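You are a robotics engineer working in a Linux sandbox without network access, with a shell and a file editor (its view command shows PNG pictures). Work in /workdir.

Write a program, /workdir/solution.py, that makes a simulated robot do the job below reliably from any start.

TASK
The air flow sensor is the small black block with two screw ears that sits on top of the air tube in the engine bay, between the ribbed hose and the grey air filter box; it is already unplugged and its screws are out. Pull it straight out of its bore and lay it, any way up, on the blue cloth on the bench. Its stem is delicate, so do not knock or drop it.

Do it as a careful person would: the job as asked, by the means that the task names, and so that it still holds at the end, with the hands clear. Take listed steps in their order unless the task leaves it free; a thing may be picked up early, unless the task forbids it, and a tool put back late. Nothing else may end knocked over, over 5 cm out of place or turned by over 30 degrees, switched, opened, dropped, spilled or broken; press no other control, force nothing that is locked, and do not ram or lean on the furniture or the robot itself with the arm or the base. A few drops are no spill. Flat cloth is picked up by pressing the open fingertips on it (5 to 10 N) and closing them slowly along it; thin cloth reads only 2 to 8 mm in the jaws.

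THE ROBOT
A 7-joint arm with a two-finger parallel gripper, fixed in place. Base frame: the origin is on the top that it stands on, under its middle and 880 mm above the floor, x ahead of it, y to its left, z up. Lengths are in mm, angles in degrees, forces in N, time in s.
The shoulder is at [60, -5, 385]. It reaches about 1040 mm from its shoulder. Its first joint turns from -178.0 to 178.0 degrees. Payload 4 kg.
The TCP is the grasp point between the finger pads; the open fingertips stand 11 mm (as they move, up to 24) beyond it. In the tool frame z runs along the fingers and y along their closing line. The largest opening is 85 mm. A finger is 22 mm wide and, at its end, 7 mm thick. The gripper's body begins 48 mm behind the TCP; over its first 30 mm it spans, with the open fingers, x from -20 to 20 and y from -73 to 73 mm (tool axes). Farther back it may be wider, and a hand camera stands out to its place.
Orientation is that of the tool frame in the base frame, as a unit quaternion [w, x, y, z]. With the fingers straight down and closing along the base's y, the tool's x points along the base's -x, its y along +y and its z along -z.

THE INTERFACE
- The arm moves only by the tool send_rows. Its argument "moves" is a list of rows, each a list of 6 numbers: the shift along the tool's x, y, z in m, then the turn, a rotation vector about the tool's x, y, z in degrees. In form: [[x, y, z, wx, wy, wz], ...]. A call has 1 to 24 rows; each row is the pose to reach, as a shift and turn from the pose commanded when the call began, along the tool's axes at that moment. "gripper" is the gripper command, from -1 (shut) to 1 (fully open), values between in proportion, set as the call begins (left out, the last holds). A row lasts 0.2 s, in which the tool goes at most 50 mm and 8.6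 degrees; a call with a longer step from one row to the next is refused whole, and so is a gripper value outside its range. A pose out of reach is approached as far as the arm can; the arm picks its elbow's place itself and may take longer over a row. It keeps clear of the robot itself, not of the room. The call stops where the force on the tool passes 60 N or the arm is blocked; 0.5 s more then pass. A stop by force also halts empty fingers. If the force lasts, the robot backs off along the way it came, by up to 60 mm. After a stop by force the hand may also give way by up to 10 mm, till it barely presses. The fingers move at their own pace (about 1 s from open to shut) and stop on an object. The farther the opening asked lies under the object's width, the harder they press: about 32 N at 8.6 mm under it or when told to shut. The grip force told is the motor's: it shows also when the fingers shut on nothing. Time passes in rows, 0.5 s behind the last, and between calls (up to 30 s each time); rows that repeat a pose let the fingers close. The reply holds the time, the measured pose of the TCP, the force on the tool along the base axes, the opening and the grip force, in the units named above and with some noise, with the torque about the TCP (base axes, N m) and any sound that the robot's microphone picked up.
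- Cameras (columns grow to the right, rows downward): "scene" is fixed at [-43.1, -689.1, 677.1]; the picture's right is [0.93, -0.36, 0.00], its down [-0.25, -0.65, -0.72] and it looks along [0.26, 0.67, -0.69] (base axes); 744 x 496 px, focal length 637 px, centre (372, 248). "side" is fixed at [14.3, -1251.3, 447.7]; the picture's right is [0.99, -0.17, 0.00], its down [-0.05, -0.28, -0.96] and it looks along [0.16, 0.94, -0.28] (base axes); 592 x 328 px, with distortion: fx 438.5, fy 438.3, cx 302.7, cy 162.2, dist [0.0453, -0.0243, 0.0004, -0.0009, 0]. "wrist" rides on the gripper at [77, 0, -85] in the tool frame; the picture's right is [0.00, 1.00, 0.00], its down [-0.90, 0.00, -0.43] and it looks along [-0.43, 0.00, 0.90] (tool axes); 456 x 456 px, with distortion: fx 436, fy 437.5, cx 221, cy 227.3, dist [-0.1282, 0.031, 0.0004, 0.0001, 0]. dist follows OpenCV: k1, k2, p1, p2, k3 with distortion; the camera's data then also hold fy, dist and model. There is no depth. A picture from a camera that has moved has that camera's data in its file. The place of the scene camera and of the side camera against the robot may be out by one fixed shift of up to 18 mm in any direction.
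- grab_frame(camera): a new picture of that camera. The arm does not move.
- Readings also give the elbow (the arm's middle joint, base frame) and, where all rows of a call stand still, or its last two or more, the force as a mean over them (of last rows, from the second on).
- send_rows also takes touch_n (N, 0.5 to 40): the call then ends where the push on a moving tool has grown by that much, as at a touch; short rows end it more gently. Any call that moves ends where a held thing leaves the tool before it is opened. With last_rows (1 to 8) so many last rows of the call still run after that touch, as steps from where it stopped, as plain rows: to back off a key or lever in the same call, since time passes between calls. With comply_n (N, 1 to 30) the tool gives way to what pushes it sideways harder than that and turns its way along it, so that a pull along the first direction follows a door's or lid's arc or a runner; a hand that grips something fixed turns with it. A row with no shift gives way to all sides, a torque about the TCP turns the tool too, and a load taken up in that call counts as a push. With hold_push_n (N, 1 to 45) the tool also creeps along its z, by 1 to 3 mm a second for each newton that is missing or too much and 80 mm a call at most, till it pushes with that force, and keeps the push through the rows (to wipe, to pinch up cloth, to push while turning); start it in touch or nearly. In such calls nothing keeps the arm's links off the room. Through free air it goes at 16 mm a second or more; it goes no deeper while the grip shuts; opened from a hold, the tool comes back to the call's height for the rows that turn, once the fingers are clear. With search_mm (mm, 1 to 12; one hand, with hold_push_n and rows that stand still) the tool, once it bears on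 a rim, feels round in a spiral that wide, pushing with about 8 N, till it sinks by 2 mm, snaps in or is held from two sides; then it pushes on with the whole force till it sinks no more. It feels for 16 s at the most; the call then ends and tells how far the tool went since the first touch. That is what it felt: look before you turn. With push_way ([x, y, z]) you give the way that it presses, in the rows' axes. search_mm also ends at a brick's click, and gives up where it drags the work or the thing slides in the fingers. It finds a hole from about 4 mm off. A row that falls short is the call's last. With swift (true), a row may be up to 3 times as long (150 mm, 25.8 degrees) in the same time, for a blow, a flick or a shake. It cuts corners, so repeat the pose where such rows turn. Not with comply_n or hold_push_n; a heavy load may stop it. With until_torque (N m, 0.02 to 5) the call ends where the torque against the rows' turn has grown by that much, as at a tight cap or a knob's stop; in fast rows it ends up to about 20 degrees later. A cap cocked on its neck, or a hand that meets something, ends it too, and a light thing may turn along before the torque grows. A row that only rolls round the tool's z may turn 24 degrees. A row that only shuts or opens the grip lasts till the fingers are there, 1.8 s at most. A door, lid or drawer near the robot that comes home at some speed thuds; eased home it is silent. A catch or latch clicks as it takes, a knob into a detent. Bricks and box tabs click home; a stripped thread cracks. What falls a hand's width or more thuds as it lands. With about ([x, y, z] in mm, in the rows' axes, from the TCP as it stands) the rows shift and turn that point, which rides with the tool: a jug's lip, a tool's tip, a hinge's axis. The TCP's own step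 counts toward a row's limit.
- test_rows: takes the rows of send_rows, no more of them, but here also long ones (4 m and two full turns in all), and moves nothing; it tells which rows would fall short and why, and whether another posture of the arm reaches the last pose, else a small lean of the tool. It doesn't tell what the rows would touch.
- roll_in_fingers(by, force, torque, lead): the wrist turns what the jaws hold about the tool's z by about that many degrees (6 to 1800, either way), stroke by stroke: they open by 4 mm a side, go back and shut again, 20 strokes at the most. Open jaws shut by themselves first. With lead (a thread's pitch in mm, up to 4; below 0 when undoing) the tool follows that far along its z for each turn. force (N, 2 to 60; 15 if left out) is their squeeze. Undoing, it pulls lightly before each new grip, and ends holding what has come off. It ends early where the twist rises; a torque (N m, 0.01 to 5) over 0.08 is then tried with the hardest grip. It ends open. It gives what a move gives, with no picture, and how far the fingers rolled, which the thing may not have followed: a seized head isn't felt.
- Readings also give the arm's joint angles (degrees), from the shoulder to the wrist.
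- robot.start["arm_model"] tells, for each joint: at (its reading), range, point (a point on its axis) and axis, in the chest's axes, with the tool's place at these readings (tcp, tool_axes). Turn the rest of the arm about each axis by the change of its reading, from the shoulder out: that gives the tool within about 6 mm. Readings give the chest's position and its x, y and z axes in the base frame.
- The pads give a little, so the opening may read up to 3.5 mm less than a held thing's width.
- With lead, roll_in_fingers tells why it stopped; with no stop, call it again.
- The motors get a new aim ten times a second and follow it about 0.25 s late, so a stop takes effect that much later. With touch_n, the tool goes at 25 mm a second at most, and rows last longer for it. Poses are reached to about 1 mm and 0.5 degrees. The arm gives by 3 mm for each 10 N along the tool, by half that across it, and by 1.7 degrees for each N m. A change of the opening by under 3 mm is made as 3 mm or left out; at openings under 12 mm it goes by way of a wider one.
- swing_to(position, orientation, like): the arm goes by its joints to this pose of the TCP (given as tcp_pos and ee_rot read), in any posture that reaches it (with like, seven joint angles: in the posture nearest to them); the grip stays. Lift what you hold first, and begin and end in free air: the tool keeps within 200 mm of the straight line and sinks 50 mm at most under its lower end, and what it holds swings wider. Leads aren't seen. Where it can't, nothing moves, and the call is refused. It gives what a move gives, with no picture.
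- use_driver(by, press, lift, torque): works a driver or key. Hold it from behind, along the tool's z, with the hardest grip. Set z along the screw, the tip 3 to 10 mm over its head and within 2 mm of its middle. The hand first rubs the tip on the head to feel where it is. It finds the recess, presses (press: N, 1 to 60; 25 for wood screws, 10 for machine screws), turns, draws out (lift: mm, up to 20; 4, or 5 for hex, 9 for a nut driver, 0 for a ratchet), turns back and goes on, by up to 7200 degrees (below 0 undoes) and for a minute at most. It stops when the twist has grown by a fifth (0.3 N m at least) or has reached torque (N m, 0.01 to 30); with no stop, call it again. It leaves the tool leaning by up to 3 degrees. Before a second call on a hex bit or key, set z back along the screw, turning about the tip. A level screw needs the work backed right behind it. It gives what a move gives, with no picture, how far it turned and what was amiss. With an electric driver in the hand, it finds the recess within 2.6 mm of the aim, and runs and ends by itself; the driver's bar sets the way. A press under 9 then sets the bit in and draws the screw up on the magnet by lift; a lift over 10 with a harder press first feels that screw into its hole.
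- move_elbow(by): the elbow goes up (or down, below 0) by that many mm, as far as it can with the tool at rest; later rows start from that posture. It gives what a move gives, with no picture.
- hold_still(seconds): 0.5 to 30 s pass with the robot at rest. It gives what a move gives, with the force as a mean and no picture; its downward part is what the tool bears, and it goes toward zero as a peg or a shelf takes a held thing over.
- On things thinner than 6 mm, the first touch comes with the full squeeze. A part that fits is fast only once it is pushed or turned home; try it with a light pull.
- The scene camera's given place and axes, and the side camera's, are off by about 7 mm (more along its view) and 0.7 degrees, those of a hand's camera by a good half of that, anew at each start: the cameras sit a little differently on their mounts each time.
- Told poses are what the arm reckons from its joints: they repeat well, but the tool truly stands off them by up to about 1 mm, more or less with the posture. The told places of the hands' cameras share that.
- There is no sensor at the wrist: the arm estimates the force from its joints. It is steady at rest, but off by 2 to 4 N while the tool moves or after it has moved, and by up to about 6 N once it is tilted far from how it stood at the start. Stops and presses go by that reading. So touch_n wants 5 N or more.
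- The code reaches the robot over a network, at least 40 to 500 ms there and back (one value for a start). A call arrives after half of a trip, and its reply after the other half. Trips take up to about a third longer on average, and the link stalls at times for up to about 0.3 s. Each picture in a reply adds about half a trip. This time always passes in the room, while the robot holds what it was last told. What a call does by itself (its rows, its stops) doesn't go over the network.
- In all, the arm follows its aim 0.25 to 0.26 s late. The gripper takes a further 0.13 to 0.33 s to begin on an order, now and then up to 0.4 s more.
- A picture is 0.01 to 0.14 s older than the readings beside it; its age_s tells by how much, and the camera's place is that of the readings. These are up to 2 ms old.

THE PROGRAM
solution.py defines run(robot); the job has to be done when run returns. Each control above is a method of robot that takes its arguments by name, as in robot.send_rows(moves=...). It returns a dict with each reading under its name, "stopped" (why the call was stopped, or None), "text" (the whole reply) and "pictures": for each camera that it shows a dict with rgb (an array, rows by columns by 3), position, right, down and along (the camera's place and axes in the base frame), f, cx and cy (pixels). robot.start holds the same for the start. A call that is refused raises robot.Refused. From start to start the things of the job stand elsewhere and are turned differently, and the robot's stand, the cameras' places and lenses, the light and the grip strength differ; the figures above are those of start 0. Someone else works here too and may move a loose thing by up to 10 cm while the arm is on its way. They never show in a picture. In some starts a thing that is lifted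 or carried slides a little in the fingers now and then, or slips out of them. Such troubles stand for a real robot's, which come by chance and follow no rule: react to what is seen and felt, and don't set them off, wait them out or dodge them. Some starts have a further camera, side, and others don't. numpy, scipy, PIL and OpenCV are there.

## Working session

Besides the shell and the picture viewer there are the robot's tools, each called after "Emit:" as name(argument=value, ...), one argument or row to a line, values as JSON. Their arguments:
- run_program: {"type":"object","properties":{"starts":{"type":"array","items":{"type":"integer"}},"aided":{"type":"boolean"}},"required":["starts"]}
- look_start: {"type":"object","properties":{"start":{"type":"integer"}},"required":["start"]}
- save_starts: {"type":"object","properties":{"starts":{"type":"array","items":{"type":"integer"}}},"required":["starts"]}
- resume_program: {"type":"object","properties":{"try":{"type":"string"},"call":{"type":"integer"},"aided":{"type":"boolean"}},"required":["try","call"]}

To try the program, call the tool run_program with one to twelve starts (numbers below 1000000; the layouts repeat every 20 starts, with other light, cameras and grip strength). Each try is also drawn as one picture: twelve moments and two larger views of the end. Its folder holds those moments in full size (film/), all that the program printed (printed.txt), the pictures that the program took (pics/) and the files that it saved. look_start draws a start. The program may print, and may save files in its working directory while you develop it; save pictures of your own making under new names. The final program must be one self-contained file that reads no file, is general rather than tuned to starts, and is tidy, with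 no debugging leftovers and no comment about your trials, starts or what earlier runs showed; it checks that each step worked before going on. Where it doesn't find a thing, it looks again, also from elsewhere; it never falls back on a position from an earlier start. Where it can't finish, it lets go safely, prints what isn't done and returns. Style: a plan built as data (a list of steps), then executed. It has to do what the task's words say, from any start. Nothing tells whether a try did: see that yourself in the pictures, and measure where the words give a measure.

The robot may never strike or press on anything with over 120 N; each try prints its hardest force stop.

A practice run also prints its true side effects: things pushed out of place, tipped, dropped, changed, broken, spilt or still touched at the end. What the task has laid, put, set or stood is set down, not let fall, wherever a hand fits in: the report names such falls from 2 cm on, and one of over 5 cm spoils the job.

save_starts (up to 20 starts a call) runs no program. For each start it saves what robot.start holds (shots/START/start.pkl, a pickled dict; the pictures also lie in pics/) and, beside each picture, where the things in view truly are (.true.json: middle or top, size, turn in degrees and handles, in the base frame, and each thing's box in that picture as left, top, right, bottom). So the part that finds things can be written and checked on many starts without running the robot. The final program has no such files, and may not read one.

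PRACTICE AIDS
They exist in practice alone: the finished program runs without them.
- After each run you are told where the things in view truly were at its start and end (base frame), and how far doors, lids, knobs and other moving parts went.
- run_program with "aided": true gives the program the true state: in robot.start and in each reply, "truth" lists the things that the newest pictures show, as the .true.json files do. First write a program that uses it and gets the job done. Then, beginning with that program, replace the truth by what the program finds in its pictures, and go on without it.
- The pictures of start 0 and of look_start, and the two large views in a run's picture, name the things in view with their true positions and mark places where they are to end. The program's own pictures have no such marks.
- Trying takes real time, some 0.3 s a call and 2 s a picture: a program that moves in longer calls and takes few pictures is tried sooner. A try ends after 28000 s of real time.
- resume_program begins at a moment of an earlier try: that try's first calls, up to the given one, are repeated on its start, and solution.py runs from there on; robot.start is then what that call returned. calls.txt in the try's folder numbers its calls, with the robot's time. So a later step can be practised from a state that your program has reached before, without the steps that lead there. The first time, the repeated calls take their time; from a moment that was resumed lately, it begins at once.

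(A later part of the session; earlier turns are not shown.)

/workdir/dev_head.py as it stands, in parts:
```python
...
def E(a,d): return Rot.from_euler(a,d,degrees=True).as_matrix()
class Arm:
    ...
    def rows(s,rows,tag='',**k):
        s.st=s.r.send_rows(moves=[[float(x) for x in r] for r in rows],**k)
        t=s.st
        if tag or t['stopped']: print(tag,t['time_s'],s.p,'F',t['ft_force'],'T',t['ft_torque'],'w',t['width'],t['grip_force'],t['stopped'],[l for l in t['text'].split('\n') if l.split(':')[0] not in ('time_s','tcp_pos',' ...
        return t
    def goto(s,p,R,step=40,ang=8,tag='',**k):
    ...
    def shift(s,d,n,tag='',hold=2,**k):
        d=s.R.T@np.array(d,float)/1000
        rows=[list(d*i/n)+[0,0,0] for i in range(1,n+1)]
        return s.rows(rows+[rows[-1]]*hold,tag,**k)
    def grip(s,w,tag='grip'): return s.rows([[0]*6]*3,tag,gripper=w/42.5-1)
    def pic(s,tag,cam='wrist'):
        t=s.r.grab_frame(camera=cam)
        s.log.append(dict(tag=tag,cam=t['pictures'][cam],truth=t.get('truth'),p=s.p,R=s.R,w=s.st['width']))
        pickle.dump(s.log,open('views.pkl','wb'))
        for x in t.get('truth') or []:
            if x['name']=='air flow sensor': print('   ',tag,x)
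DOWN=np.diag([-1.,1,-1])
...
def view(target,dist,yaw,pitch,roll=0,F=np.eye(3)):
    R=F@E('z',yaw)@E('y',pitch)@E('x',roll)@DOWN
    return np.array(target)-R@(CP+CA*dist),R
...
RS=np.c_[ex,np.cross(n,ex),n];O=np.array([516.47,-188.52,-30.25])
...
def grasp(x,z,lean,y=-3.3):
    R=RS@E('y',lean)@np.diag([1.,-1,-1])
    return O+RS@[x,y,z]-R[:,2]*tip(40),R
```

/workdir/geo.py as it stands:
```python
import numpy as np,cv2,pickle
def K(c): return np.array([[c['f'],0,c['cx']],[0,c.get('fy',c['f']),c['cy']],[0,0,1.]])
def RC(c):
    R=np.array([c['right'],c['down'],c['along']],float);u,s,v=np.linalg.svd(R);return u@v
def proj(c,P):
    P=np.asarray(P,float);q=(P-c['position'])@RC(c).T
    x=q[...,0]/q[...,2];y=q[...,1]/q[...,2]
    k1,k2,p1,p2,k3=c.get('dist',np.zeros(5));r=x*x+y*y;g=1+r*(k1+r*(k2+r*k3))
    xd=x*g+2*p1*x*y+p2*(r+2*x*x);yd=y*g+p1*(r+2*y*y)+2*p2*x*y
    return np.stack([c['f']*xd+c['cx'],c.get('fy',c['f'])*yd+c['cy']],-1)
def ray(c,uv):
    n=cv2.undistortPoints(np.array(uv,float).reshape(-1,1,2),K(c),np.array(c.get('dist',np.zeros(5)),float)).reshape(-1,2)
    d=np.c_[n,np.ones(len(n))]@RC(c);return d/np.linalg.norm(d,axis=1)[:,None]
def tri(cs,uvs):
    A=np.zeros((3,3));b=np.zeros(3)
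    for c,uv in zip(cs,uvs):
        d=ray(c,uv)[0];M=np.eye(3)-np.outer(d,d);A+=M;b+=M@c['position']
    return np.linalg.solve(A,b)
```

```bash
cd /workdir; cut -c1-200 runs/003_start0/printed.txt | head -42; python3 -c "
from geo import *
o=pickle.load(open('runs/003_start0/views.pkl','rb'))
a=[x['cam']['rgb'][:,:,::-1] for x in o[:4]]
for x in o[4:]:
    c=x['cam'];u,v=proj(c,[530,-183,40]).round().astype(int)
    a.append(cv2.resize(c['rgb'][v-57:v+57,u-57:u+57,::-1],None,fx=4,fy=4,interpolation=cv2.INTER_CUBIC))
a=[(255*(x/255.)**.7).astype(np.uint8) for x in a]
cv2.imwrite('pics/v.png',np.vstack([np.hstack(a[:3]),np.hstack(a[3:6])]))
"
```

```text
high 4.7 [ 568.1 -157.   183.7] F [0.4, -0.3, -0.9] T [0.06, 0.22, 0.03] w 56.4 0.1 None []
   err [-0.1  0.5  0.2] [0.  0.1 0.1] [26.8, 96.6, 119.2, 86.4, -83.7, 104.9, -175.4]
pre 6.8 [ 528.4 -176.9   19. ] F [-1.0, 0.4, -0.2] T [0.17, 0.12, -0.15] w 56.4 0.1 None []
   err [ 0.  -0.8 -0.3] [0.  0.1 0.1] [31.1, 107.0, 100.0, 95.3, -92.3, 86.9, -174.7]
pre 8.2 [ 528.9 -176.    19.4] F [0.2, 0.0, -1.0] T [0.17, 0.28, -0.18] w 56.4 0.0 None []
   err [0.5 0.1 0.1] [0.  0.1 0.1] [31.2, 107.0, 100.0, 95.3, -92.3, 86.9, -174.8]
    pre {'name': 'air flow sensor', 'centre': [509.0, -192.0, -61.0], 'size': [50.0, 48.0, 61.0], 'yaw': -59.0, 'tilt': 15, 'foot_top_z': [-97.0, -24.0]}
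at -1 -3 13.4 [ 521.2 -180.5  -13. ] F [0.3, 0.8, -2.3] T [-0.16, 0.27, 0.19] w 56.4 0.0 None []
   err [ 0.1  0.1 -0.4] [ 0.  -0.2 -0.3] [31.7, 105.2, 91.4, 95.7, -91.4, 78.2, -174.9]
grip 15.5 [ 521.3 -180.5  -13. ] F [0.2, 0.9, -1.2] T [-0.12, 0.22, 0.16] w 40.1 32.0 None ['mean force: [0.36, 0.89, -1.59]']
held 17.0 [ 521.3 -180.5  -13. ] F [0.3, 0.8, -1.1] T [-0.15, 0.25, 0.13] w 40.1 31.6 None ['mean force: [0.26, 0.81, -1.19]']
at -1 -6 20.6 [ 520.1 -181.1  -15.1] F [0.3, -1.0, -1.6] T [0.11, 0.22, 0.09] w 56.8 0.0 None []
   err [-0.3 -0.2  0.4] [-0.  -0.2  0.1] [31.8, 105.3, 91.2, 96.1, -91.8, 77.9, -174.1]
grip 22.9 [ 520.7 -180.5  -15. ] F [1.2, 2.8, -0.2] T [-0.04, 0.22, 0.08] w 40.1 31.7 None ['mean force: [0.87, 1.37, -0.6]']
held 24.4 [ 520.7 -180.5  -15. ] F [1.1, 2.7, -0.2] T [-0.04, 0.21, 0.08] w 40.1 31.9 None ['mean force: [1.02, 2.74, -0.22]']
at -1 -9 28.1 [ 519.4 -180.9  -18.7] F [-0.1, -0.8, 0.3] T [0.28, 0.17, 0.19] w 56.0 0.1 None []
   err [-0.3  0.3 -0.3] [0.2 0.2 0.1] [31.6, 105.4, 90.8, 95.6, -91.7, 77.9, -174.2]
grip 30.3 [ 519.7 -180.9  -18.6] F [0.0, 1.1, -1.8] T [-0.09, 0.11, 0.22] w 40.1 30.9 None ['mean force: [0.07, 0.82, -1.34]']
held 31.8 [ 519.7 -180.9  -18.6] F [-0.2, 1.0, -1.8] T [-0.07, 0.1, 0.22] w 40.1 31.6 None ['mean force: [-0.07, 1.04, -1.75]']
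at -1 -13 35.5 [ 518.7 -181.9  -22.1] F [-0.1, 0.1, -0.3] T [0.1, 0.11, 0.12] w 56.0 0.1 None []
   err [-0.1 -0.2  0.2] [0.  0.1 0.1] [31.6, 105.7, 90.4, 95.5, -91.9, 77.4, -174.5]
grip 37.8 [ 519.4 -181.1  -21.6] F [-0.1, 2.5, 2.1] T [-0.09, 0.25, -0.02] w 40.5 31.3 None ['mean force: [0.0, 1.1, 0.57]']
held 39.3 [ 519.4 -181.   -21.6] F [0.3, 3.1, 2.2] T [-0.24, 0.35, -0.02] w 40.5 30.6 None ['mean force: [-0.13, 2.44, 1.89]']
    grip {'name': 'air flow sensor', 'centre': [509.0, -192.0, -61.0], 'size': [50.0, 48.0, 61.0], 'yaw': -59.0, 'tilt': 15, 'foot_top_z': [-97.0, -24.0]}
at 3 -13 43.8 [ 515.6 -178.7  -22.6] F [-0.8, 0.5, -0.2] T [0.1, 0.06, 0.22] w 56.0 0.1 None []
   err [-1.1 -0.4 -0.4] [ 0.7 -0.4  0.2] [32.0, 105.4, 89.8, 96.9, -92.7, 77.1, -173.3]
grip 45.9 [ 516.7 -177.8  -22.4] F [1.4, 2.3, 0.4] T [-0.33, 0.61, -0.12] w 40.5 29.4 None ['mean force: [0.7, 1.49, -0.62]']
held 47.5 [ 516.7 -177.8  -22.4] F [1.3, 2.6, 0.4] T [-0.41, 0.59, -0.25] w 40.5 30.0 None ['mean force: [1.3, 2.45, 0.38]']
at 6 -13 51.1 [ 515.2 -176.3  -21.7] F [-0.8, 0.9, -0.7] T [-0.03, 0.02, 0.03] w 56.4 0.1 None []
   err [ 0.  -0.6  0.4] [ 0.  -0.1 -0.1] [32.6, 105.4, 89.8, 96.7, -91.9, 76.9, -174.5]
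grip 53.3 [ 515.7 -176.   -21.7] F [2.0, 0.7, -0.6] T [0.02, 0.08, -0.01] w 40.1 31.7 None ['mean force: [0.97, 0.79, -0.67]']
held 54.8 [ 515.7 -176.   -21.7] F [2.1, 0.8, -0.7] T [0.01, 0.05, -0.01] w 40.1 30.9 None ['mean force: [2.05, 0.77, -0.66]']
    grip {'name': 'air flow sensor', 'centre': [509.0, -192.0, -61.0], 'size': [50.0, 48.0, 61.0], 'yaw': -59.0, 'tilt': 15, 'foot_top_z': [-97.0, -24.0]}
at 9 -13 59.3 [ 513.8 -172.7  -21.9] F [-1.5, 1.3, -1.3] T [-0.08, -0.07, 0.02] w 56.0 0.1 None []
   err [0.2 0.4 0.1] [-0.1  0.4 -0.1] [33.1, 105.4, 89.7, 96.6, -91.2, 76.9, -175.0]
grip 61.8 [ 514.  -172.6  -21.9] F [-1.4, 0.9, -1.3] T [-0.01, -0.1, 0.01] w 40.1 31.1 None ['mean force: [-1.36, 1.08, -1.26]']
held 63.3 [ 514.  -172.6  -21.9] F [-1.4, 1.0, -1.2] T [-0.03, -0.11, 0.03] w 40.1 31.5 None ['mean force: [-1.37, 0.91, -1.24]']
at 6 -16 67.3 [ 514.3 -176.   -25.5] F [-0.7, -0.2, 0.8] T [0.24, 0.0, 0.08] w 56.0 0.0 None []
   err [-0.2  0.  -0.5] [ 0.1 -0.2  0.4] [32.8, 105.9, 89.6, 97.0, -92.7, 76.7, -173.6]
grip 69.4 [ 513.9 -175.9  -24.9] F [-2.5, 1.7, 0.7] T [0.03, 0.07, -0.13] w 42.0 31.1 None ['mean force: [-1.78, 0.99, 1.02]']
held 70.9 [ 513.9 -175.9  -24.9] F [-2.7, 1.7, 0.8] T [0.05, 0.09, -0.13] w 42.0 30.8 None ['mean force: [-2.62, 1.7, 0.69]']
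final 74.7 [ 515.  -175.2  -22.1] F [-1.0, -1.2, -1.6] T [0.15, -0.01, 0.03] w 56.8 0.1 None []
```

View /workdir/pics/v.png

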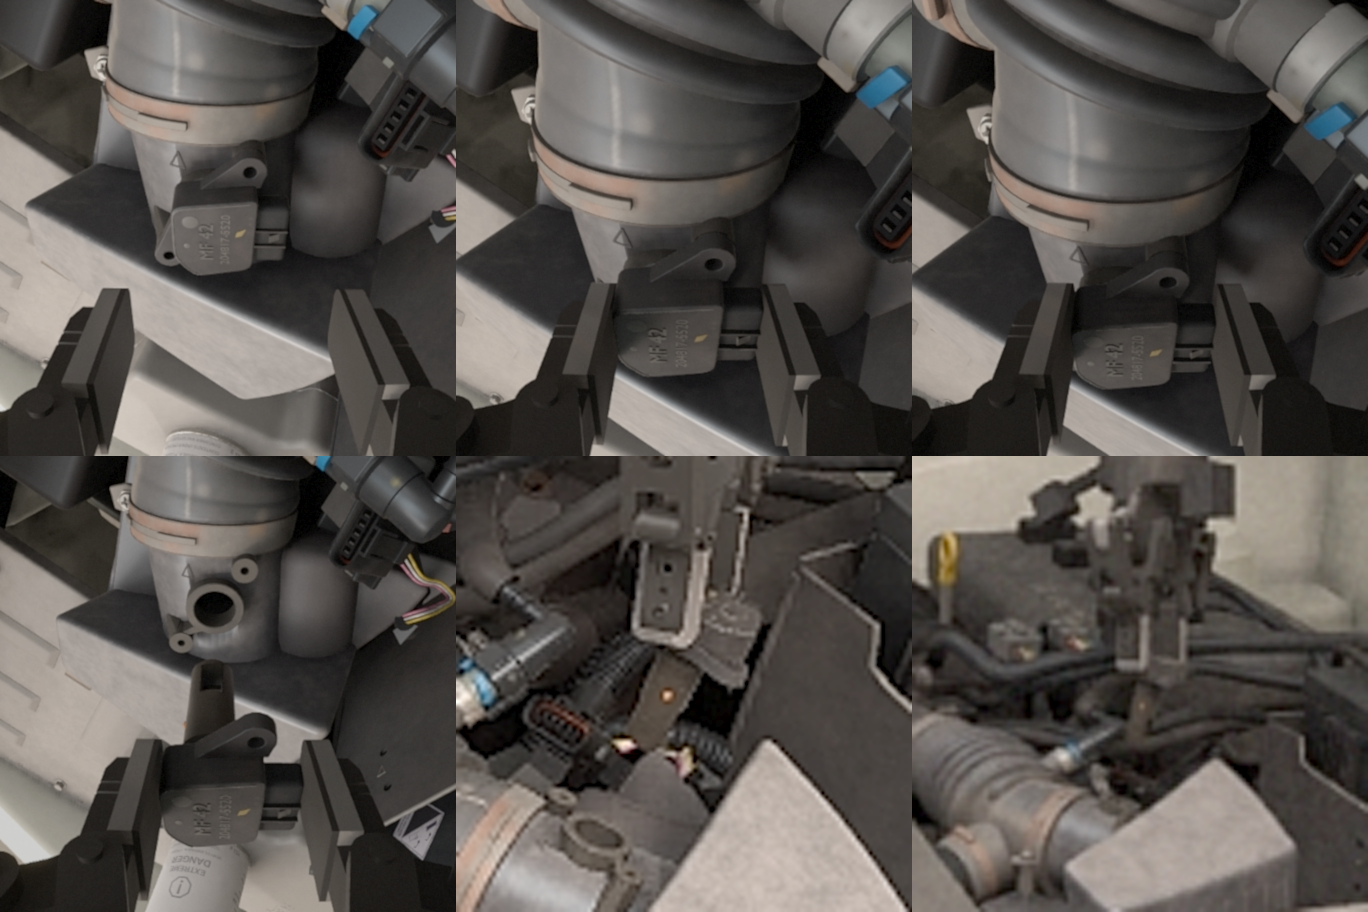

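```bash
cd /workdir; sed -n 43,47p runs/003_start0/printed.txt | cut -c1-200; cat > kin.py <<'E'
from dev_head import *
from scipy.optimize import least_squares
class Kin:
    def __init__(s,st):
        m=st['arm_model'];s.at=np.array(m['at']);s.lim=np.array(m['range']);s.pt=np.array(m['point']);s.ax=np.array(m['axis']);s.tcp=np.array(m['tcp']);s.T=np.array(m['tool_axes']).T
        s.c=np.array(st['chest position'])
    def fk(s,q):
        R=np.eye(3);t=np.zeros(3);J=[]
        M=Rot.from_rotvec(s.ax*(q-s.at)[:,None],degrees=True).as_matrix()
        for p,m in zip(s.pt,M):
            J.append(R@p+t+s.c);t=t+R@(p-m@p);R=R@m
        return R@s.tcp+t+s.c,R@s.T,np.array(J)
    def ik(s,p,R,q0):
        def f(q):
            a,b,J=s.fk(q)
            return np.r_[a-p,Rot.from_matrix(b@R.T).as_rotvec()*300,q[2]*.01,np.maximum(0,20-np.minimum(q-s.lim[:,0],s.lim[:,1]-q))*.1]
        r=least_squares(f,np.clip(q0,s.lim[:,0]+1,s.lim[:,1]-1),bounds=s.lim.T)
        return r.x,np.abs(r.fun[:6]).max()
if __name__=='__main__':
    for i in range(20):
        st=pickle.load(open(f'shots/{i}/start.pkl','rb'));print(i,st['joint angles'],st['elbow'],st['chest position'],st['arm_model']['point'][1])
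    k=Kin(st)
    p,R=grasp(5,-12,15)
    for q0 in ([-20,60,0,90,0,30,140],[-20,60,0,90,0,30,-140],[-20,60,0,90,160,-30,0],[-20,60,0,90,-160,-30,0]):
        q,e=k.ik(p,R,np.array(q0,float));print(q,round(e,2),k.fk(q)[2][3])
    for az in range(-60,181,30):
        R=E('z',az-180)@E('y',57)@DOWN;p=np.array([40,-260,25])
        print(az,R[:,2])
        for q0 in ([-90,40,0,110,0,70,140],[-90,40,0,110,0,70,-140]):
            q,e=k.ik(p,R,np.array(q0,float));print('   ',q,round(e,2),k.fk(q)[2][[3,5]].ravel())
E
python3 kin.py
```

```text
   err [-0.2  0.5 -0. ] [-0.  -0.2  0.2] [32.9, 105.5, 89.8, 97.0, -92.1, 76.8, -174.1]
grip 76.9 [ 515.2 -175.   -22.2] F [0.1, 1.6, -0.5] T [0.09, 0.05, -0.04] w 40.1 31.3 None ['mean force: [-0.19, 0.59, -0.8]']
pull 78.8 [ 515.2 -175.   -22.1] F [0.7, 1.4, -0.9] T [0.04, 0.04, -0.05] w 40.1 31.2 None ['mean force: [0.73, 1.36, -0.93]']
pull 80.8 [ 515.6 -175.1  -19.5] F [0.5, 0.9, -0.6] T [0.09, 0.08, -0.07] w 40.1 31.6 None ['mean force: [-0.04, 0.65, -0.34]', 'heard: pop']
pull 82.7 [ 515.2 -175.1  -17.8] F [0.1, 0.4, -1.0] T [0.04, 0.17, -0.1] w 40.1 31.6 None ['mean force: [-0.16, 0.76, -0.84]']
0 [4.7, 44.3, 39.9, 78.1, -29.0, 67.9, -142.0] [357.1, 18.1, 682.9] [0.0, -0.2, 384.8] [60.4, -5.4, 0.0]
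1 [-86.0, 41.7, 4.2, 83.2, -3.4, 55.2, -88.9] [74.0, -279.9, 699.0] [0.1, 0.0, 384.9] [54.6, -0.4, 0.0]
2 [-75.8, 44.2, 25.1, 80.1, -19.9, 60.1, -75.4] [125.9, -288.1, 685.1] [0.1, 0.1, 384.7] [54.8, -1.3, 0.0]
3 [-34.1, 41.6, -54.3, 110.1, 43.3, 51.6, 137.5] [283.0, -161.1, 703.0] [0.2, 0.1, 384.7] [57.0, -4.4, 0.0]
4 [-59.2, 38.9, 3.3, 80.6, -2.3, 60.6, -117.2] [191.0, -230.0, 712.0] [-0.1, 0.0, 384.8] [55.4, -2.8, 0.0]
5 [-50.0, 32.7, 4.5, 92.5, -2.9, 54.9, -124.5] [202.0, -178.2, 739.0] [-0.1, 0.1, 384.7] [55.9, -3.5, 0.0]
6 [-62.3, 32.7, 4.2, 107.8, -3.6, 39.6, -111.4] [161.1, -203.8, 737.9] [0.1, 0.1, 385.1] [55.2, -2.5, 0.0]
7 [-35.9, 49.0, -70.6, 87.4, 46.8, 77.3, 140.8] [307.8, -191.1, 665.9] [0.0, -0.0, 384.8] [56.9, -4.4, 0.0]
8 [-69.7, 35.0, 4.1, 89.3, -2.7, 55.9, -105.3] [138.9, -228.0, 728.9] [0.1, -0.1, 384.7] [55.0, -1.9, 0.0]
9 [-23.6, 22.4, 18.7, 101.9, -8.4, 57.0, -134.5] [206.0, -70.0, 773.2] [-0.1, 0.1, 384.7] [57.8, -4.9, 0.0]
10 [-1.5, 50.0, 36.0, 77.1, -30.5, 62.6, -138.3] [385.1, -15.1, 652.0] [-0.1, 0.0, 384.7] [59.9, -5.4, 0.0]
11 [-42.9, 35.6, 5.3, 93.3, -3.9, 51.4, -130.4] [235.8, -170.9, 727.0] [0.1, -0.0, 384.7] [56.3, -3.9, 0.0]
12 [-81.2, 38.8, 8.3, 84.5, -6.2, 57.1, -89.0] [95.0, -261.9, 712.0] [0.0, 0.1, 384.9] [54.7, -0.8, 0.0]
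13 [-52.7, 27.3, 3.7, 116.0, -2.8, 36.7, -121.8] [173.0, -157.0, 759.0] [0.0, 0.2, 384.7] [55.7, -3.3, 0.0]
14 [-41.0, 30.5, 5.9, 101.8, -4.1, 48.0, -131.1] [218.0, -144.0, 747.1] [0.1, 0.1, 384.7] [56.5, -4.1, 0.0]
15 [24.9, 36.4, 47.9, 91.6, -29.1, 65.1, -150.0] [292.9, 100.1, 721.0] [-0.2, -0.0, 384.9] [62.3, -4.9, 0.0]
16 [-79.0, 43.7, 3.5, 82.4, -3.0, 53.9, -96.7] [110.0, -287.1, 689.0] [-0.2, -0.0, 384.9] [54.7, -1.0, 0.0]
17 [-41.4, 37.8, 5.0, 86.9, -3.7, 55.4, -132.5] [250.2, -175.2, 717.0] [0.1, -0.1, 384.7] [56.4, -4.0, 0.0]
18 [10.1, 36.3, 45.6, 87.2, -27.2, 68.0, -139.8] [309.9, 36.9, 720.9] [-0.1, -0.1, 384.8] [60.9, -5.3, 0.0]
19 [-63.1, 30.6, 3.3, 100.4, -2.2, 49.0, -112.7] [151.8, -194.1, 747.0] [-0.0, -0.2, 384.9] [55.2, -2.4, 0.0]
[-8.9 64.8  0.  94.7 42.5 30.  93.2] 0.0 [435.1 -64.6 564.4]
[  31.9   99.2   82.4   96.5  -86.5   68.7 -174.3] 0.05 [417.5 209.4 311.2]
[ 11.2  69.2  32.2  95.6 155.1 -25.7 -31. ] 0.0 [448.2  70.3 531.3]
[  -8.9   64.8    0.    94.8 -137.4  -29.9  -87. ] 0.0 [435.2 -64.2 564.3]
-60 [ 0.4 -0.7 -0.5]
    [-175.    79.5  -24.   126.3  -62.    23.2  175. ] 66.67 [-352.2  -30.3  464.2 -202.  -126.7  205.3]
    [-155.5   94.     9.8  144.9 -108.2   74.7 -116.8] 0.03 [-324.3 -168.9  354.8  -89.7  -35.3  193.7]
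-30 [ 0.7 -0.4 -0.5]
    [-175.    83.2  -27.   126.3  -40.7   18.6  175. ] 3.82 [-356.4  -30.5  437.5 -188.2 -137.   194.1]
    [-155.1   77.3   -3.1  127.9  -74.7   43.4 -151.8] 0.0 [-314.4 -168.4  477.4 -184.7 -130.1  193.6]
0 [ 0.8  0.  -0.5]
    [-155.2   77.5  -23.7  110.1  -15.1   41.9  155.3] 0.0 [-315.  -166.7  478.2 -219.6 -259.8  193.5]
    [-111.1   80.1   34.7  111.7  -67.5   84.2 -155.8] 0.0 [ -95.2 -385.2  453.8 -219.5 -259.8  193.6]
30 [ 0.7  0.4 -0.5]
    [-136.    76.8  -20.6   95.4   -4.5   61.4  155.2] 0.0 [-238.5 -280.   483.3 -185.  -389.6  193.5]
    [ -94.6   83.1   42.5   97.1  -56.8   92.4 -155.8] 0.0 [  19.6 -416.5  431.  -184.9 -389.6  193.6]
60 [ 0.4  0.7 -0.5]
    [-122.    79.2  -24.5   85.4   11.    75.1  155.3] 0.0 [-164.1 -347.   466.2  -90.  -484.7  193.5]
    [ -84.3   82.1   38.5   87.1  -41.3   89.6 -155.6] 0.0 [  94.4 -416.1  438.9  -89.9 -484.7  193.6]
90 [-0.   0.8 -0.5]
    [-111.1   82.4  -32.8   82.4   29.4   84.9  155.4] 0.0 [ -95.7 -386.6  444.1   39.8 -519.6  193.5]
    [ -74.6   79.7   30.    84.1  -23.1   82.3 -155.4] 0.0 [ 163.8 -401.5  457.3   39.8 -519.5  193.6]
120 [-0.4  0.7 -0.5]
    [-101.2   85.   -40.5   87.3   47.5   91.2  155.6] 0.0 [ -28.2 -409.6  425.9  169.6 -485.   193.5]
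    [ -63.2   77.    22.7   89.    -5.4   71.6 -155.3] 0.0 [ 240.  -369.1  477.4  169.6 -484.9  193.6]
150 [-0.7  0.4 -0.5]
    [-90.1  85.3 -41.9  98.8  61.8  92.1 155.8] 0.0 [  52.3 -419.2  423.4  264.7 -390.   193.5]
    [ -47.9   75.2   20.8  100.5    8.7   56.5 -155.2] 0.0 [ 328.7 -306.5  489.9  264.7 -389.9  193.6]
180 [-0.8  0.  -0.5]
    [-69.3  79.7 -27.7 114.8  70.4  77.2 155.7] 0.0 [ 200.7 -389.   462.7  299.6 -260.2  193.5]
    [ -26.6   77.5   26.3  116.3   17.8   34.6 -155.1] 0.0 [ 425.  -190.1  473.3  299.5 -260.2  193.6]
```

```bash
cd /workdir; cat > dev2.py <<'E'
from scipy.optimize import least_squares
def quat(R):
    x,y,z,w=Rot.from_matrix(R).as_quat(); return [float(v) for v in (w,x,y,z)]
def unit(v): v=np.array(v,float);return v/np.linalg.norm(v)
def best(k,p,R):
    az=np.degrees(np.arctan2(p[1],p[0]-60))
    c=[k.ik(p,R,np.array([az,50,0,95,0,45,j],float)) for j in (-120,0,120)]
    return min(c,key=lambda x:x[1]*10+abs(x[0][2])+abs(x[0][4])*.2+abs(x[0][6])*.1)[0]
def move(A,k,p,R,tag='',step=35,ang=8,**kw):
    q=best(k,p,R)
    p0=A.p;R0=A.R
    M=R0.T@R
    x,y,z,w=Rot.from_matrix(M).as_quat();tw=np.degrees(2*np.arctan2(z,w))
    want=A.st['joint angles'][6]-q[6]
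    tw+=360*round((want-tw)/360)
    sw=Rot.from_matrix(R@E('z',-tw)@R0.T).as_rotvec(degrees=True)
    n=int(max(1,np.ceil(np.linalg.norm(p-p0)/step),np.ceil(np.hypot(tw,np.linalg.norm(sw))/ang)))
    path=[(p0+(p-p0)*s,Rot.from_rotvec(sw*s,degrees=True).as_matrix()@R0@E('z',tw*s)) for s in np.arange(1,n+1)/n]+[(p,R)]
    for i in range(0,len(path),20):
        a,B=A.p,A.R
        A.rows([np.r_[B.T@(x-a)/1000,Rot.from_matrix(B.T@Y).as_rotvec(degrees=True)] for x,Y in path[i:i+20]],tag if i+20>=len(path) else '',**kw)
        if A.st['stopped']: break
    if tag: print('   err',A.p-p,Rot.from_matrix(A.R@R.T).as_rotvec(degrees=True),A.st['joint angles'],q)
def run(robot):
    A=Arm(robot);k=Kin(robot.start)
    rng=np.random.default_rng(int(abs(A.p[0])*10+robot.start['pictures']['scene']['rgb'].sum()%1000))
    A.goto([A.p[0],A.p[1],260],A.R)
    for i in range(2):
        t=O+np.r_[rng.uniform(-110,110,2),0]
        p,R=view(t,380,25,25)
        if i==0:
            q=best(k,p,R);A.st=robot.swing_to(position=[float(x) for x in p],orientation=quat(R),like=[float(x) for x in q]);print('swing',A.st['time_s'],A.p-p,A.st['joint angles'],q)
        else: move(A,k,p,R)
        A.pic('survey')
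    t=O+rng.normal(0,5,3)
    move(A,k,*view(t,200,25,20));A.pic('near')
    for yaw in (20,140,260):
        move(A,k,*view(O+rng.normal(0,2,3),170,yaw,0,F=Rot.from_rotvec(np.cross([0,0,1],n)).as_matrix()),tag='look');A.pic('close')
    p,R=grasp(3,-12,15)
    move(A,k,p+n*50,R,tag='pre',gripper=56/42.5-1)
    A.pic('pre')
    A.goto(p,R,step=4,touch_n=8,tag='in')
    A.grip(0)
    A.shift(n*8,8,'pull',hold=0)
    A.shift(n*62,16,'pull')
    A.pic('out')
    move(A,k,A.p+[0,0,70],R)
    d=unit([-.94,-.205,-.277])
    G=RS.T@R;g=RS.T@(p-O)
    def lay(az):
        u=unit(G[:,2]-d*(G[:,2]@d));a=np.array([np.cos(np.radians(az)),np.sin(np.radians(az)),0]);dn=np.array([0,0,-1.])
        return np.c_[a,dn,np.cross(a,dn)]@np.c_[u,d,np.cross(u,d)].T
    S=lay(40);c=np.array([40,-260,2.]);mid=np.array([-3,3,-25])
    Os=c-S@mid;Os[2]=2+23.6
    pl=Os+S@g;Rl=S@G
    move(A,k,pl+[0,0,90],Rl,tag='carry',step=25,ang=6)
    A.pic('carry');A.pic('carry','scene')
    A.goto(pl+[0,0,8],Rl,step=10,tag='low')
    A.pic('low')
    A.shift([0,0,-14],22,'touch',touch_n=5,hold=0)
    print('touch at',A.p-pl)
    A.rows([[0]*6]*3,'rest')
    A.pic('touch')
    A.grip(58)
    A.pic('released')
    A.shift(-Rl[:,2]*40,8,'back')
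    A.pic('back')
    A.shift([0,0,90],5,'up',gripper=1)
    for yaw in (-130,-210,-290):
        move(A,k,*view(c+[0,0,15],190,yaw,0),tag='look');A.pic('cloth')
    A.pic('end','scene')
E
(cat dev_head.py; sed -n '/^class Kin/,/return r.x/p' kin.py; cat dev2.py) > solution.py
```

```text
(no output)
```

Emit:
run_program(
  starts=[1],
  aided=true,
)

```text
start 1: the program ran to its end; ended at 92 s after 45 calls; force stops 0; side effects: none; picture: runs/004_start1/film.png
truly, at the start (base frame, mm): air flow sensor middle [509.0, -192.0, -61.0], turned -59.0 degrees; shop cloth middle [40.0, -260.0, 1.0], its own corners [[-69.0, -172.0, 1.0], [-48.0, -369.0, 1.0], [150.0, -349.0, 3.0], [129.0, -150.0, 1.0]], 100% lying open; pliers middle [138.0, -527.0, 8.0], turned 80.0 degrees; torch middle [20.0, -607.0, 22.0], turned -78.0 degrees; cross-head screwdriver middle [-58.0, -595.0, 13.0], turned -82.0 degrees; cross-head screwdriver middle [219.0, -250.0, 13.0], turned -104.0 degrees
truly, at the end (base frame, mm): air flow sensor middle [47.0, -258.0, 16.0], turned 174.0 degrees; shop cloth middle [41.0, -259.0, 1.0], its own corners [[-67.0, -170.0, 1.0], [-46.0, -367.0, 1.0], [151.0, -348.0, 3.0], [131.0, -150.0, 1.0]], 100% lying open; cross-head screwdriver middle [219.0, -250.0, 13.0], turned -104.0 degrees; pliers middle [138.0, -527.0, 8.0], turned 80.0 degrees; steel parts dish middle [210.0, -10.0, 21.0], turned -90.0 degrees; torch middle [20.0, -607.0, 22.0], turned -78.0 degrees; cross-head screwdriver middle [-58.0, -595.0, 13.0], turned -82.0 degrees
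truly, parts that move: spray button slides from 0 (shut) to 3 (open) mm: -0 at the start, -0 to -0 on the way, -0 at the end; plug latch turns from 0 (shut) to 9 (open) degrees: -0 at the start, -0 to -0 on the way, -0 at the end
ies on the row's line, as far along as the tool got"]
touch at [-0.3 -0.8 -1.8]
rest 56.9 [  20.  -286.    34.2] F [0.4, 1.1, 2.2] T [-0.18, -0.39, 0.14] w 40.0 31.1 None ['mean force: [0.4, 1.07, 2.16]']
    touch {'name': 'air flow sensor', 'centre': [47.0, -259.0, 16.0], 'size': [50.0, 48.0, 61.0], 'yaw': 176.0, 'tilt': 74, 'foot_top_z': [-21.0, 53.0]}
grip 59.1 [  20.1 -285.1   34.2] F [-0.5, 1.9, 0.0] T [-0.27, -0.53, 0.02] w 58.0 0.0 None ['mean force: [-0.43, 1.72, 0.37]']
    released {'name': 'air flow sensor', 'centre': [47.0, -258.0, 16.0], 'size': [50.0, 48.0, 61.0], 'yaw': 174.0, 'tilt': 74, 'foot_top_z': [-21.0, 53.0]}
back 62.3 [  -6.3 -307.5   53.8] F [0.8, 2.5, -1.4] T [-0.04, -0.44, 0.08] w 58.0 0.0 None ['mean force: [0.81, 2.46, -1.3]']
    back {'name': 'air flow sensor', 'centre': [47.0, -258.0, 16.0], 'size': [50.0, 48.0, 61.0], 'yaw': 174.0, 'tilt': 74, 'foot_top_z': [-21.0, 53.0]}
up 65.0 [  -6.4 -308.3  143.9] F [0.7, 1.4, -0.4] T [-0.15, -0.36, 0.14] w 84.8 0.1 None ['mean force: [0.2, 1.65, -0.26]']
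look 76.3 [  43.1 -256.1  103.6] F [-0.5, -0.8, 1.2] T [-0.01, -0.06, -0.06] w 85.2 0.1 None []
   err [0.  0.2 0.1] [-0.3 -0.2  0.6] [-82.5, 36.1, 16.0, 143.0, -79.1, 9.8, -135.0] [ -89.1   35.5    6.7  142.4  -60.4    4.5 -155.2]
    cloth {'name': 'air flow sensor', 'centre': [47.0, -258.0, 16.0], 'size': [50.0, 48.0, 61.0], 'yaw': 174.0, 'tilt': 74, 'foot_top_z': [-21.0, 53.0]}
look 81.7 [  42.7 -259.7  103.5] F [0.2, -0.1, 0.2] T [-0.03, 0.08, -0.08] w 84.8 0.1 None ['out of reach, approached as far as the arm can: row 9 (row 9: joint 4, 6, 7 at its end (1 is at the shoulder); short by 3.0 mm and 9.0 degrees)']
   err [-1.4  2.7 -0. ] [-0.1 -0.2 23.3] [-48.4, 104.4, 116.5, 143.2, -77.2, 117.5, -175.3] [ -96.9   35.8   -4.4  141.  -141.5   -4.1 -155. ]
    cloth {'name': 'air flow sensor', 'centre': [47.0, -258.0, 16.0], 'size': [50.0, 48.0, 61.0], 'yaw': 174.0, 'tilt': 74, 'foot_top_z': [-21.0, 53.0]}
look 90.9 [  38.4 -264.4  103.1] F [0.4, -1.2, -0.6] T [0.23, -0.02, -0.09] w 84.8 0.0 None []
   err [ 0.   0.1 -0.4] [-0.1 -0.1  0.2] [-44.5, 79.5, 92.8, 142.6, -81.5, 83.5, 77.1] [-119.4   41.5  -33.6  139.7   80.2   21.8  -96.5]
    cloth {'name': 'air flow sensor', 'centre': [47.0, -258.0, 16.0], 'size': [50.0, 48.0, 61.0], 'yaw': 174.0, 'tilt': 74, 'foot_top_z': [-21.0, 53.0]}
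    end {'name': 'air flow sensor', 'centre': [47.0, -258.0, 16.0], 'size': [50.0, 48.0, 61.0], 'yaw': 174.0, 'tilt': 74, 'foot_top_z': [-21.0, 53.0]}
```

```bash
cd /workdir; grep -v "'name'" runs/004_start1/printed.txt | cut -c1-330 | head -22; cat > show.py <<'E'
import sys
from geo import *
o=pickle.load(open(sys.argv[1]+'/views.pkl','rb'))
tags=sys.argv[2].split(',')
a=[x['cam']['rgb'][:,:,::-1] for x in o if x['tag'] in tags and x['cam']['rgb'].shape[1]==456]
a=[(255*(x/255.)**.7).astype(np.uint8) for x in a]
while len(a)%4: a.append(a[0]*0)
cv2.imwrite('pics/v.png',np.vstack([np.hstack(a[i:i+4]) for i in range(0,len(a),4)]))
E
python3 show.py runs/004_start1 survey,close,out,low,released,back,cloth
```

```text
swing 5.7 [ 0.8 -0.1 -0.1] [-12.6, 47.3, 4.1, 71.1, 13.3, 81.3, -143.4] [ -14.7   47.2    0.    71.2   15.8   81.6 -145.4]
look 12.7 [ 534.5 -180.3   37.1] F [-0.1, 0.6, -2.0] T [-0.07, 0.06, 0.02] w 85.2 0.0 None []
   err [-0.2  0.6  1. ] [ 0.2 -0.3 -0.2] [-14.2, 61.7, 2.2, 80.2, 9.5, 49.7, -151.6] [ -15.2   62.     0.    79.8   12.4   50.3 -153.7]
look 17.6 [ 530.7 -180.7   35.8] F [0.6, 0.3, -1.2] T [-0.04, 0.17, 0.06] w 85.2 0.1 None []
   err [ 0.  -0.9 -0.5] [0.1 0.2 0. ] [-29.6, 65.7, -26.9, 79.8, 41.0, 58.0, -53.4] [-15.2  61.6   0.   80.8  12.5  49.6 -33.9]
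look 22.4 [ 532.1 -183.5   34.4] F [-0.5, -0.2, -2.0] T [0.08, 0.04, 0.0] w 85.2 0.0 None []
   err [ 0.1  0.3 -0.2] [-0.   0.   0.4] [-39.4, 73.8, -48.8, 79.0, 61.6, 70.3, 55.8] [-15.6  62.   -0.   80.2  12.6  49.8  86.4]
pre 25.4 [ 528.9 -172.4   27.3] F [1.1, 0.2, -0.8] T [-0.09, 0.22, -0.09] w 56.4 0.1 None []
   err [0.2 0.3 0.2] [-0.  -0.2 -0.3] [-34.7, 71.2, -46.4, 93.1, 79.0, 65.4, 74.4] [ -8.3  59.4   0.   94.   36.2  34.8 100. ]
in 29.4 [ 516.  -178.4  -21.5] F [1.9, 1.7, 0.8] T [-0.16, 0.3, -0.04] w 56.4 0.1 None []
   err [-1.  -0.3 -0.3] [-0.1  0.1  0. ] [-34.7, 76.0, -43.5, 93.3, 83.9, 62.4, 71.3]
grip 31.4 [ 517.3 -178.   -21.1] F [3.1, 2.3, -0.3] T [-0.05, 0.15, -0.01] w 40.0 31.2 None ['mean force: [2.17, 1.82, 0.11]']
pull 33.7 [ 518.9 -177.7  -13.6] F [0.1, 1.6, -2.1] T [-0.15, 0.04, -0.04] w 40.0 30.8 None ['heard: pop']
pull 38.2 [ 533.5 -171.1   46.4] F [0.2, 0.0, -1.8] T [0.03, 0.06, -0.08] w 40.0 30.5 None ['mean force: [0.29, 0.13, -1.78]']
carry 46.6 [  20.8 -285.   126.5] F [1.8, 0.5, 1.2] T [-0.1, -0.11, 0.41] w 40.0 30.4 None []
   err [0.5 0.2 0.5] [-0.1  0.1 -0.2] [-149.7, 84.8, -61.2, 88.5, 26.6, 86.5, 107.6] [-119.8   64.5   -2.6   89.5  -17.1   83.2  155. ]
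low 50.5 [  20.  -285.5   43.6] F [-1.1, 1.6, 0.9] T [-0.25, -0.34, 0.06] w 40.0 31.1 None []
   err [-0.3 -0.3 -0.4] [0.2 0.2 0.1] [-147.7, 92.9, -56.8, 83.1, 32.1, 84.1, 111.5]
touch 55.5 [  20.  -286.    34.2] F [0.4, 1.1, 2.2] T [-0.19, -0.38, 0.14] w 40.0 30.9 stopped in row 19: the force on the tool changed by as much as was asked; the commanded pose now lies on the row's line, as far along as the tool got ["stopped in row 19: the force on the tool changed by as much as was asked; the commanded pos
touch at [-0.3 -0.8 -1.8]
rest 56.9 [  20.  -286.    34.2] F [0.4, 1.1, 2.2] T [-0.18, -0.39, 0.14] w 40.0 31.1 None ['mean force: [0.4, 1.07, 2.16]']
grip 59.1 [  20.1 -285.1   34.2] F [-0.5, 1.9, 0.0] T [-0.27, -0.53, 0.02] w 58.0 0.0 None ['mean force: [-0.43, 1.72, 0.37]']
```

View /workdir/pics/v.png

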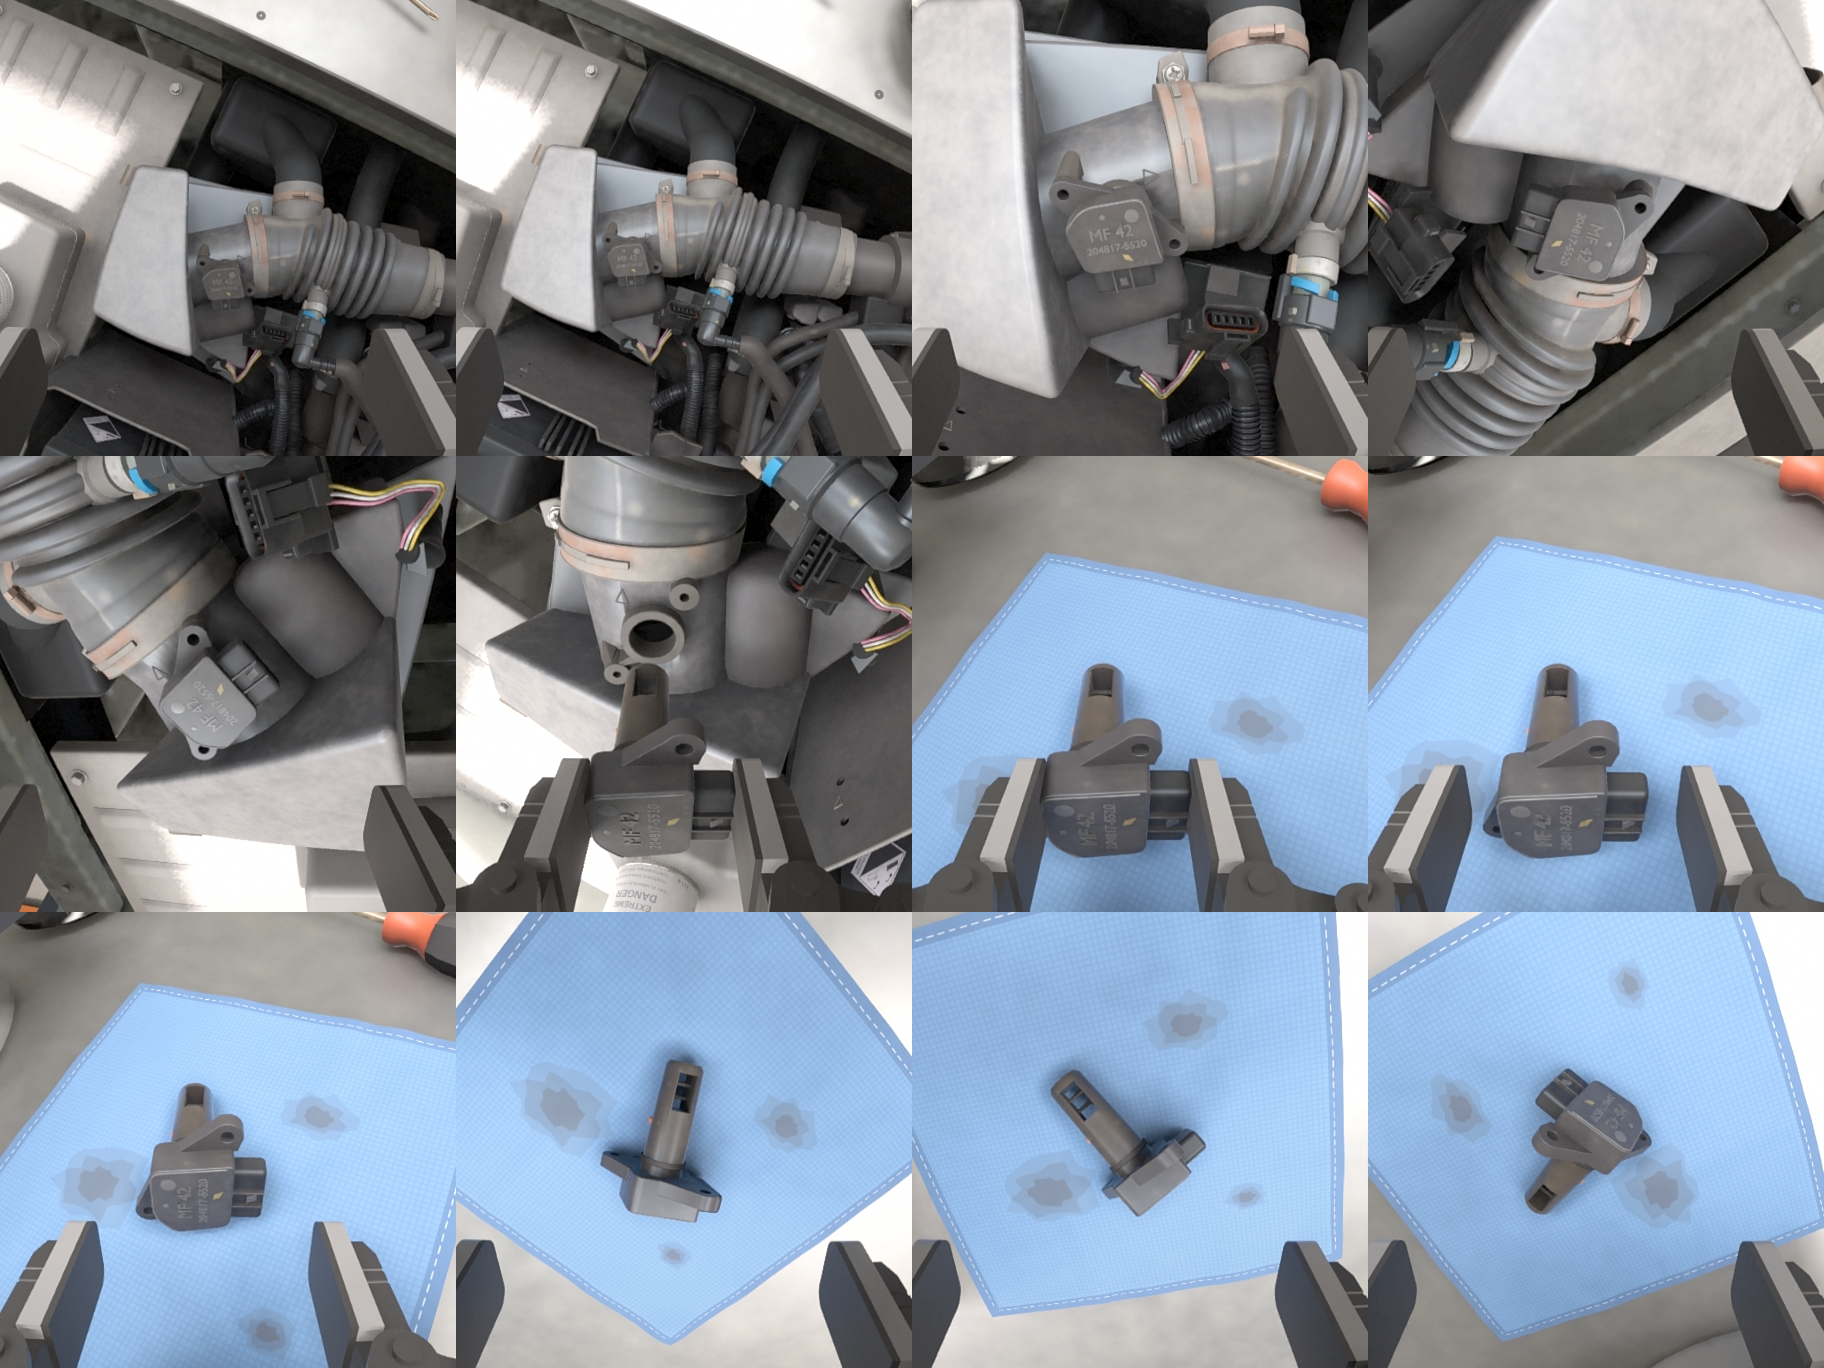

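View /workdir/runs/004_start1/film.png

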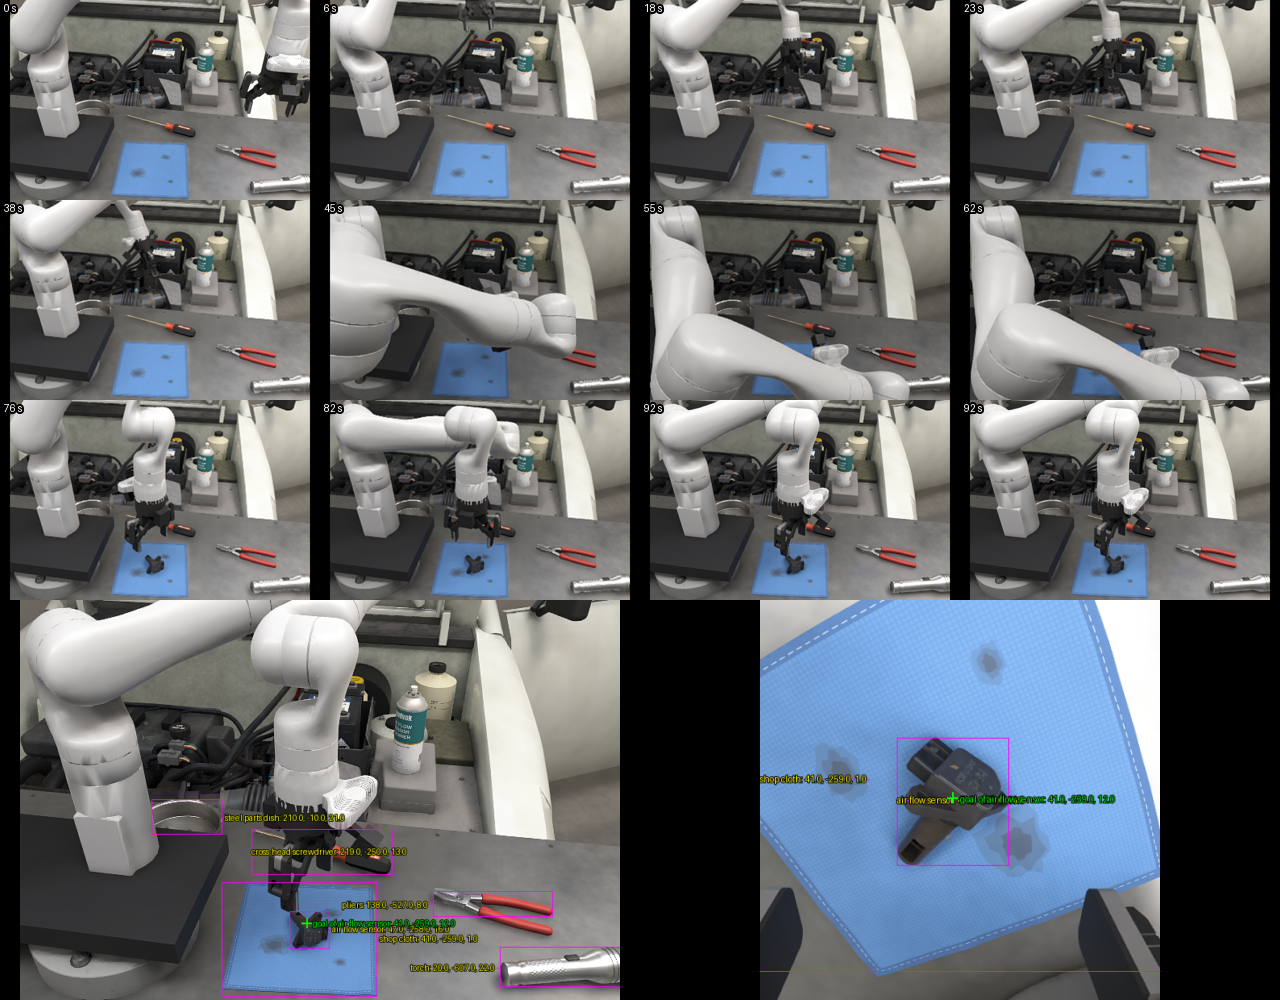

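```bash
cd /workdir; python3 - <<'E'
s=open('dev2.py').read()
s=s.replace("""    p,R=grasp(3,-12,15)
""","""    p,R=grasp(3,-12,15)
    A.st=robot.move_elbow(by=300);print('elbow',A.st['time_s'],A.st['joint angles'],A.st['text'].split('\\n')[-1])
""")
s=s.replace("""    A.shift([0,0,90],5,'up',gripper=1)
    for yaw in (-130,-210,-290):
        move(A,k,*view(c+[0,0,15],190,yaw,0),tag='look');A.pic('cloth')
    A.pic('end','scene')
""","""    A.shift([0,0,90],5,'up',gripper=1)
    A.pic('end')
    for i in range(40): print('.'*30)
""").replace("    A.pic('released')\n","").replace("    A.pic('touch')\n","")
open('dev2.py','w').write(s)
E
(cat dev_head.py; sed -n '/^class Kin/,/return r.x/p' kin.py; cat dev2.py) > solution.py
```

```text
(no output)
```

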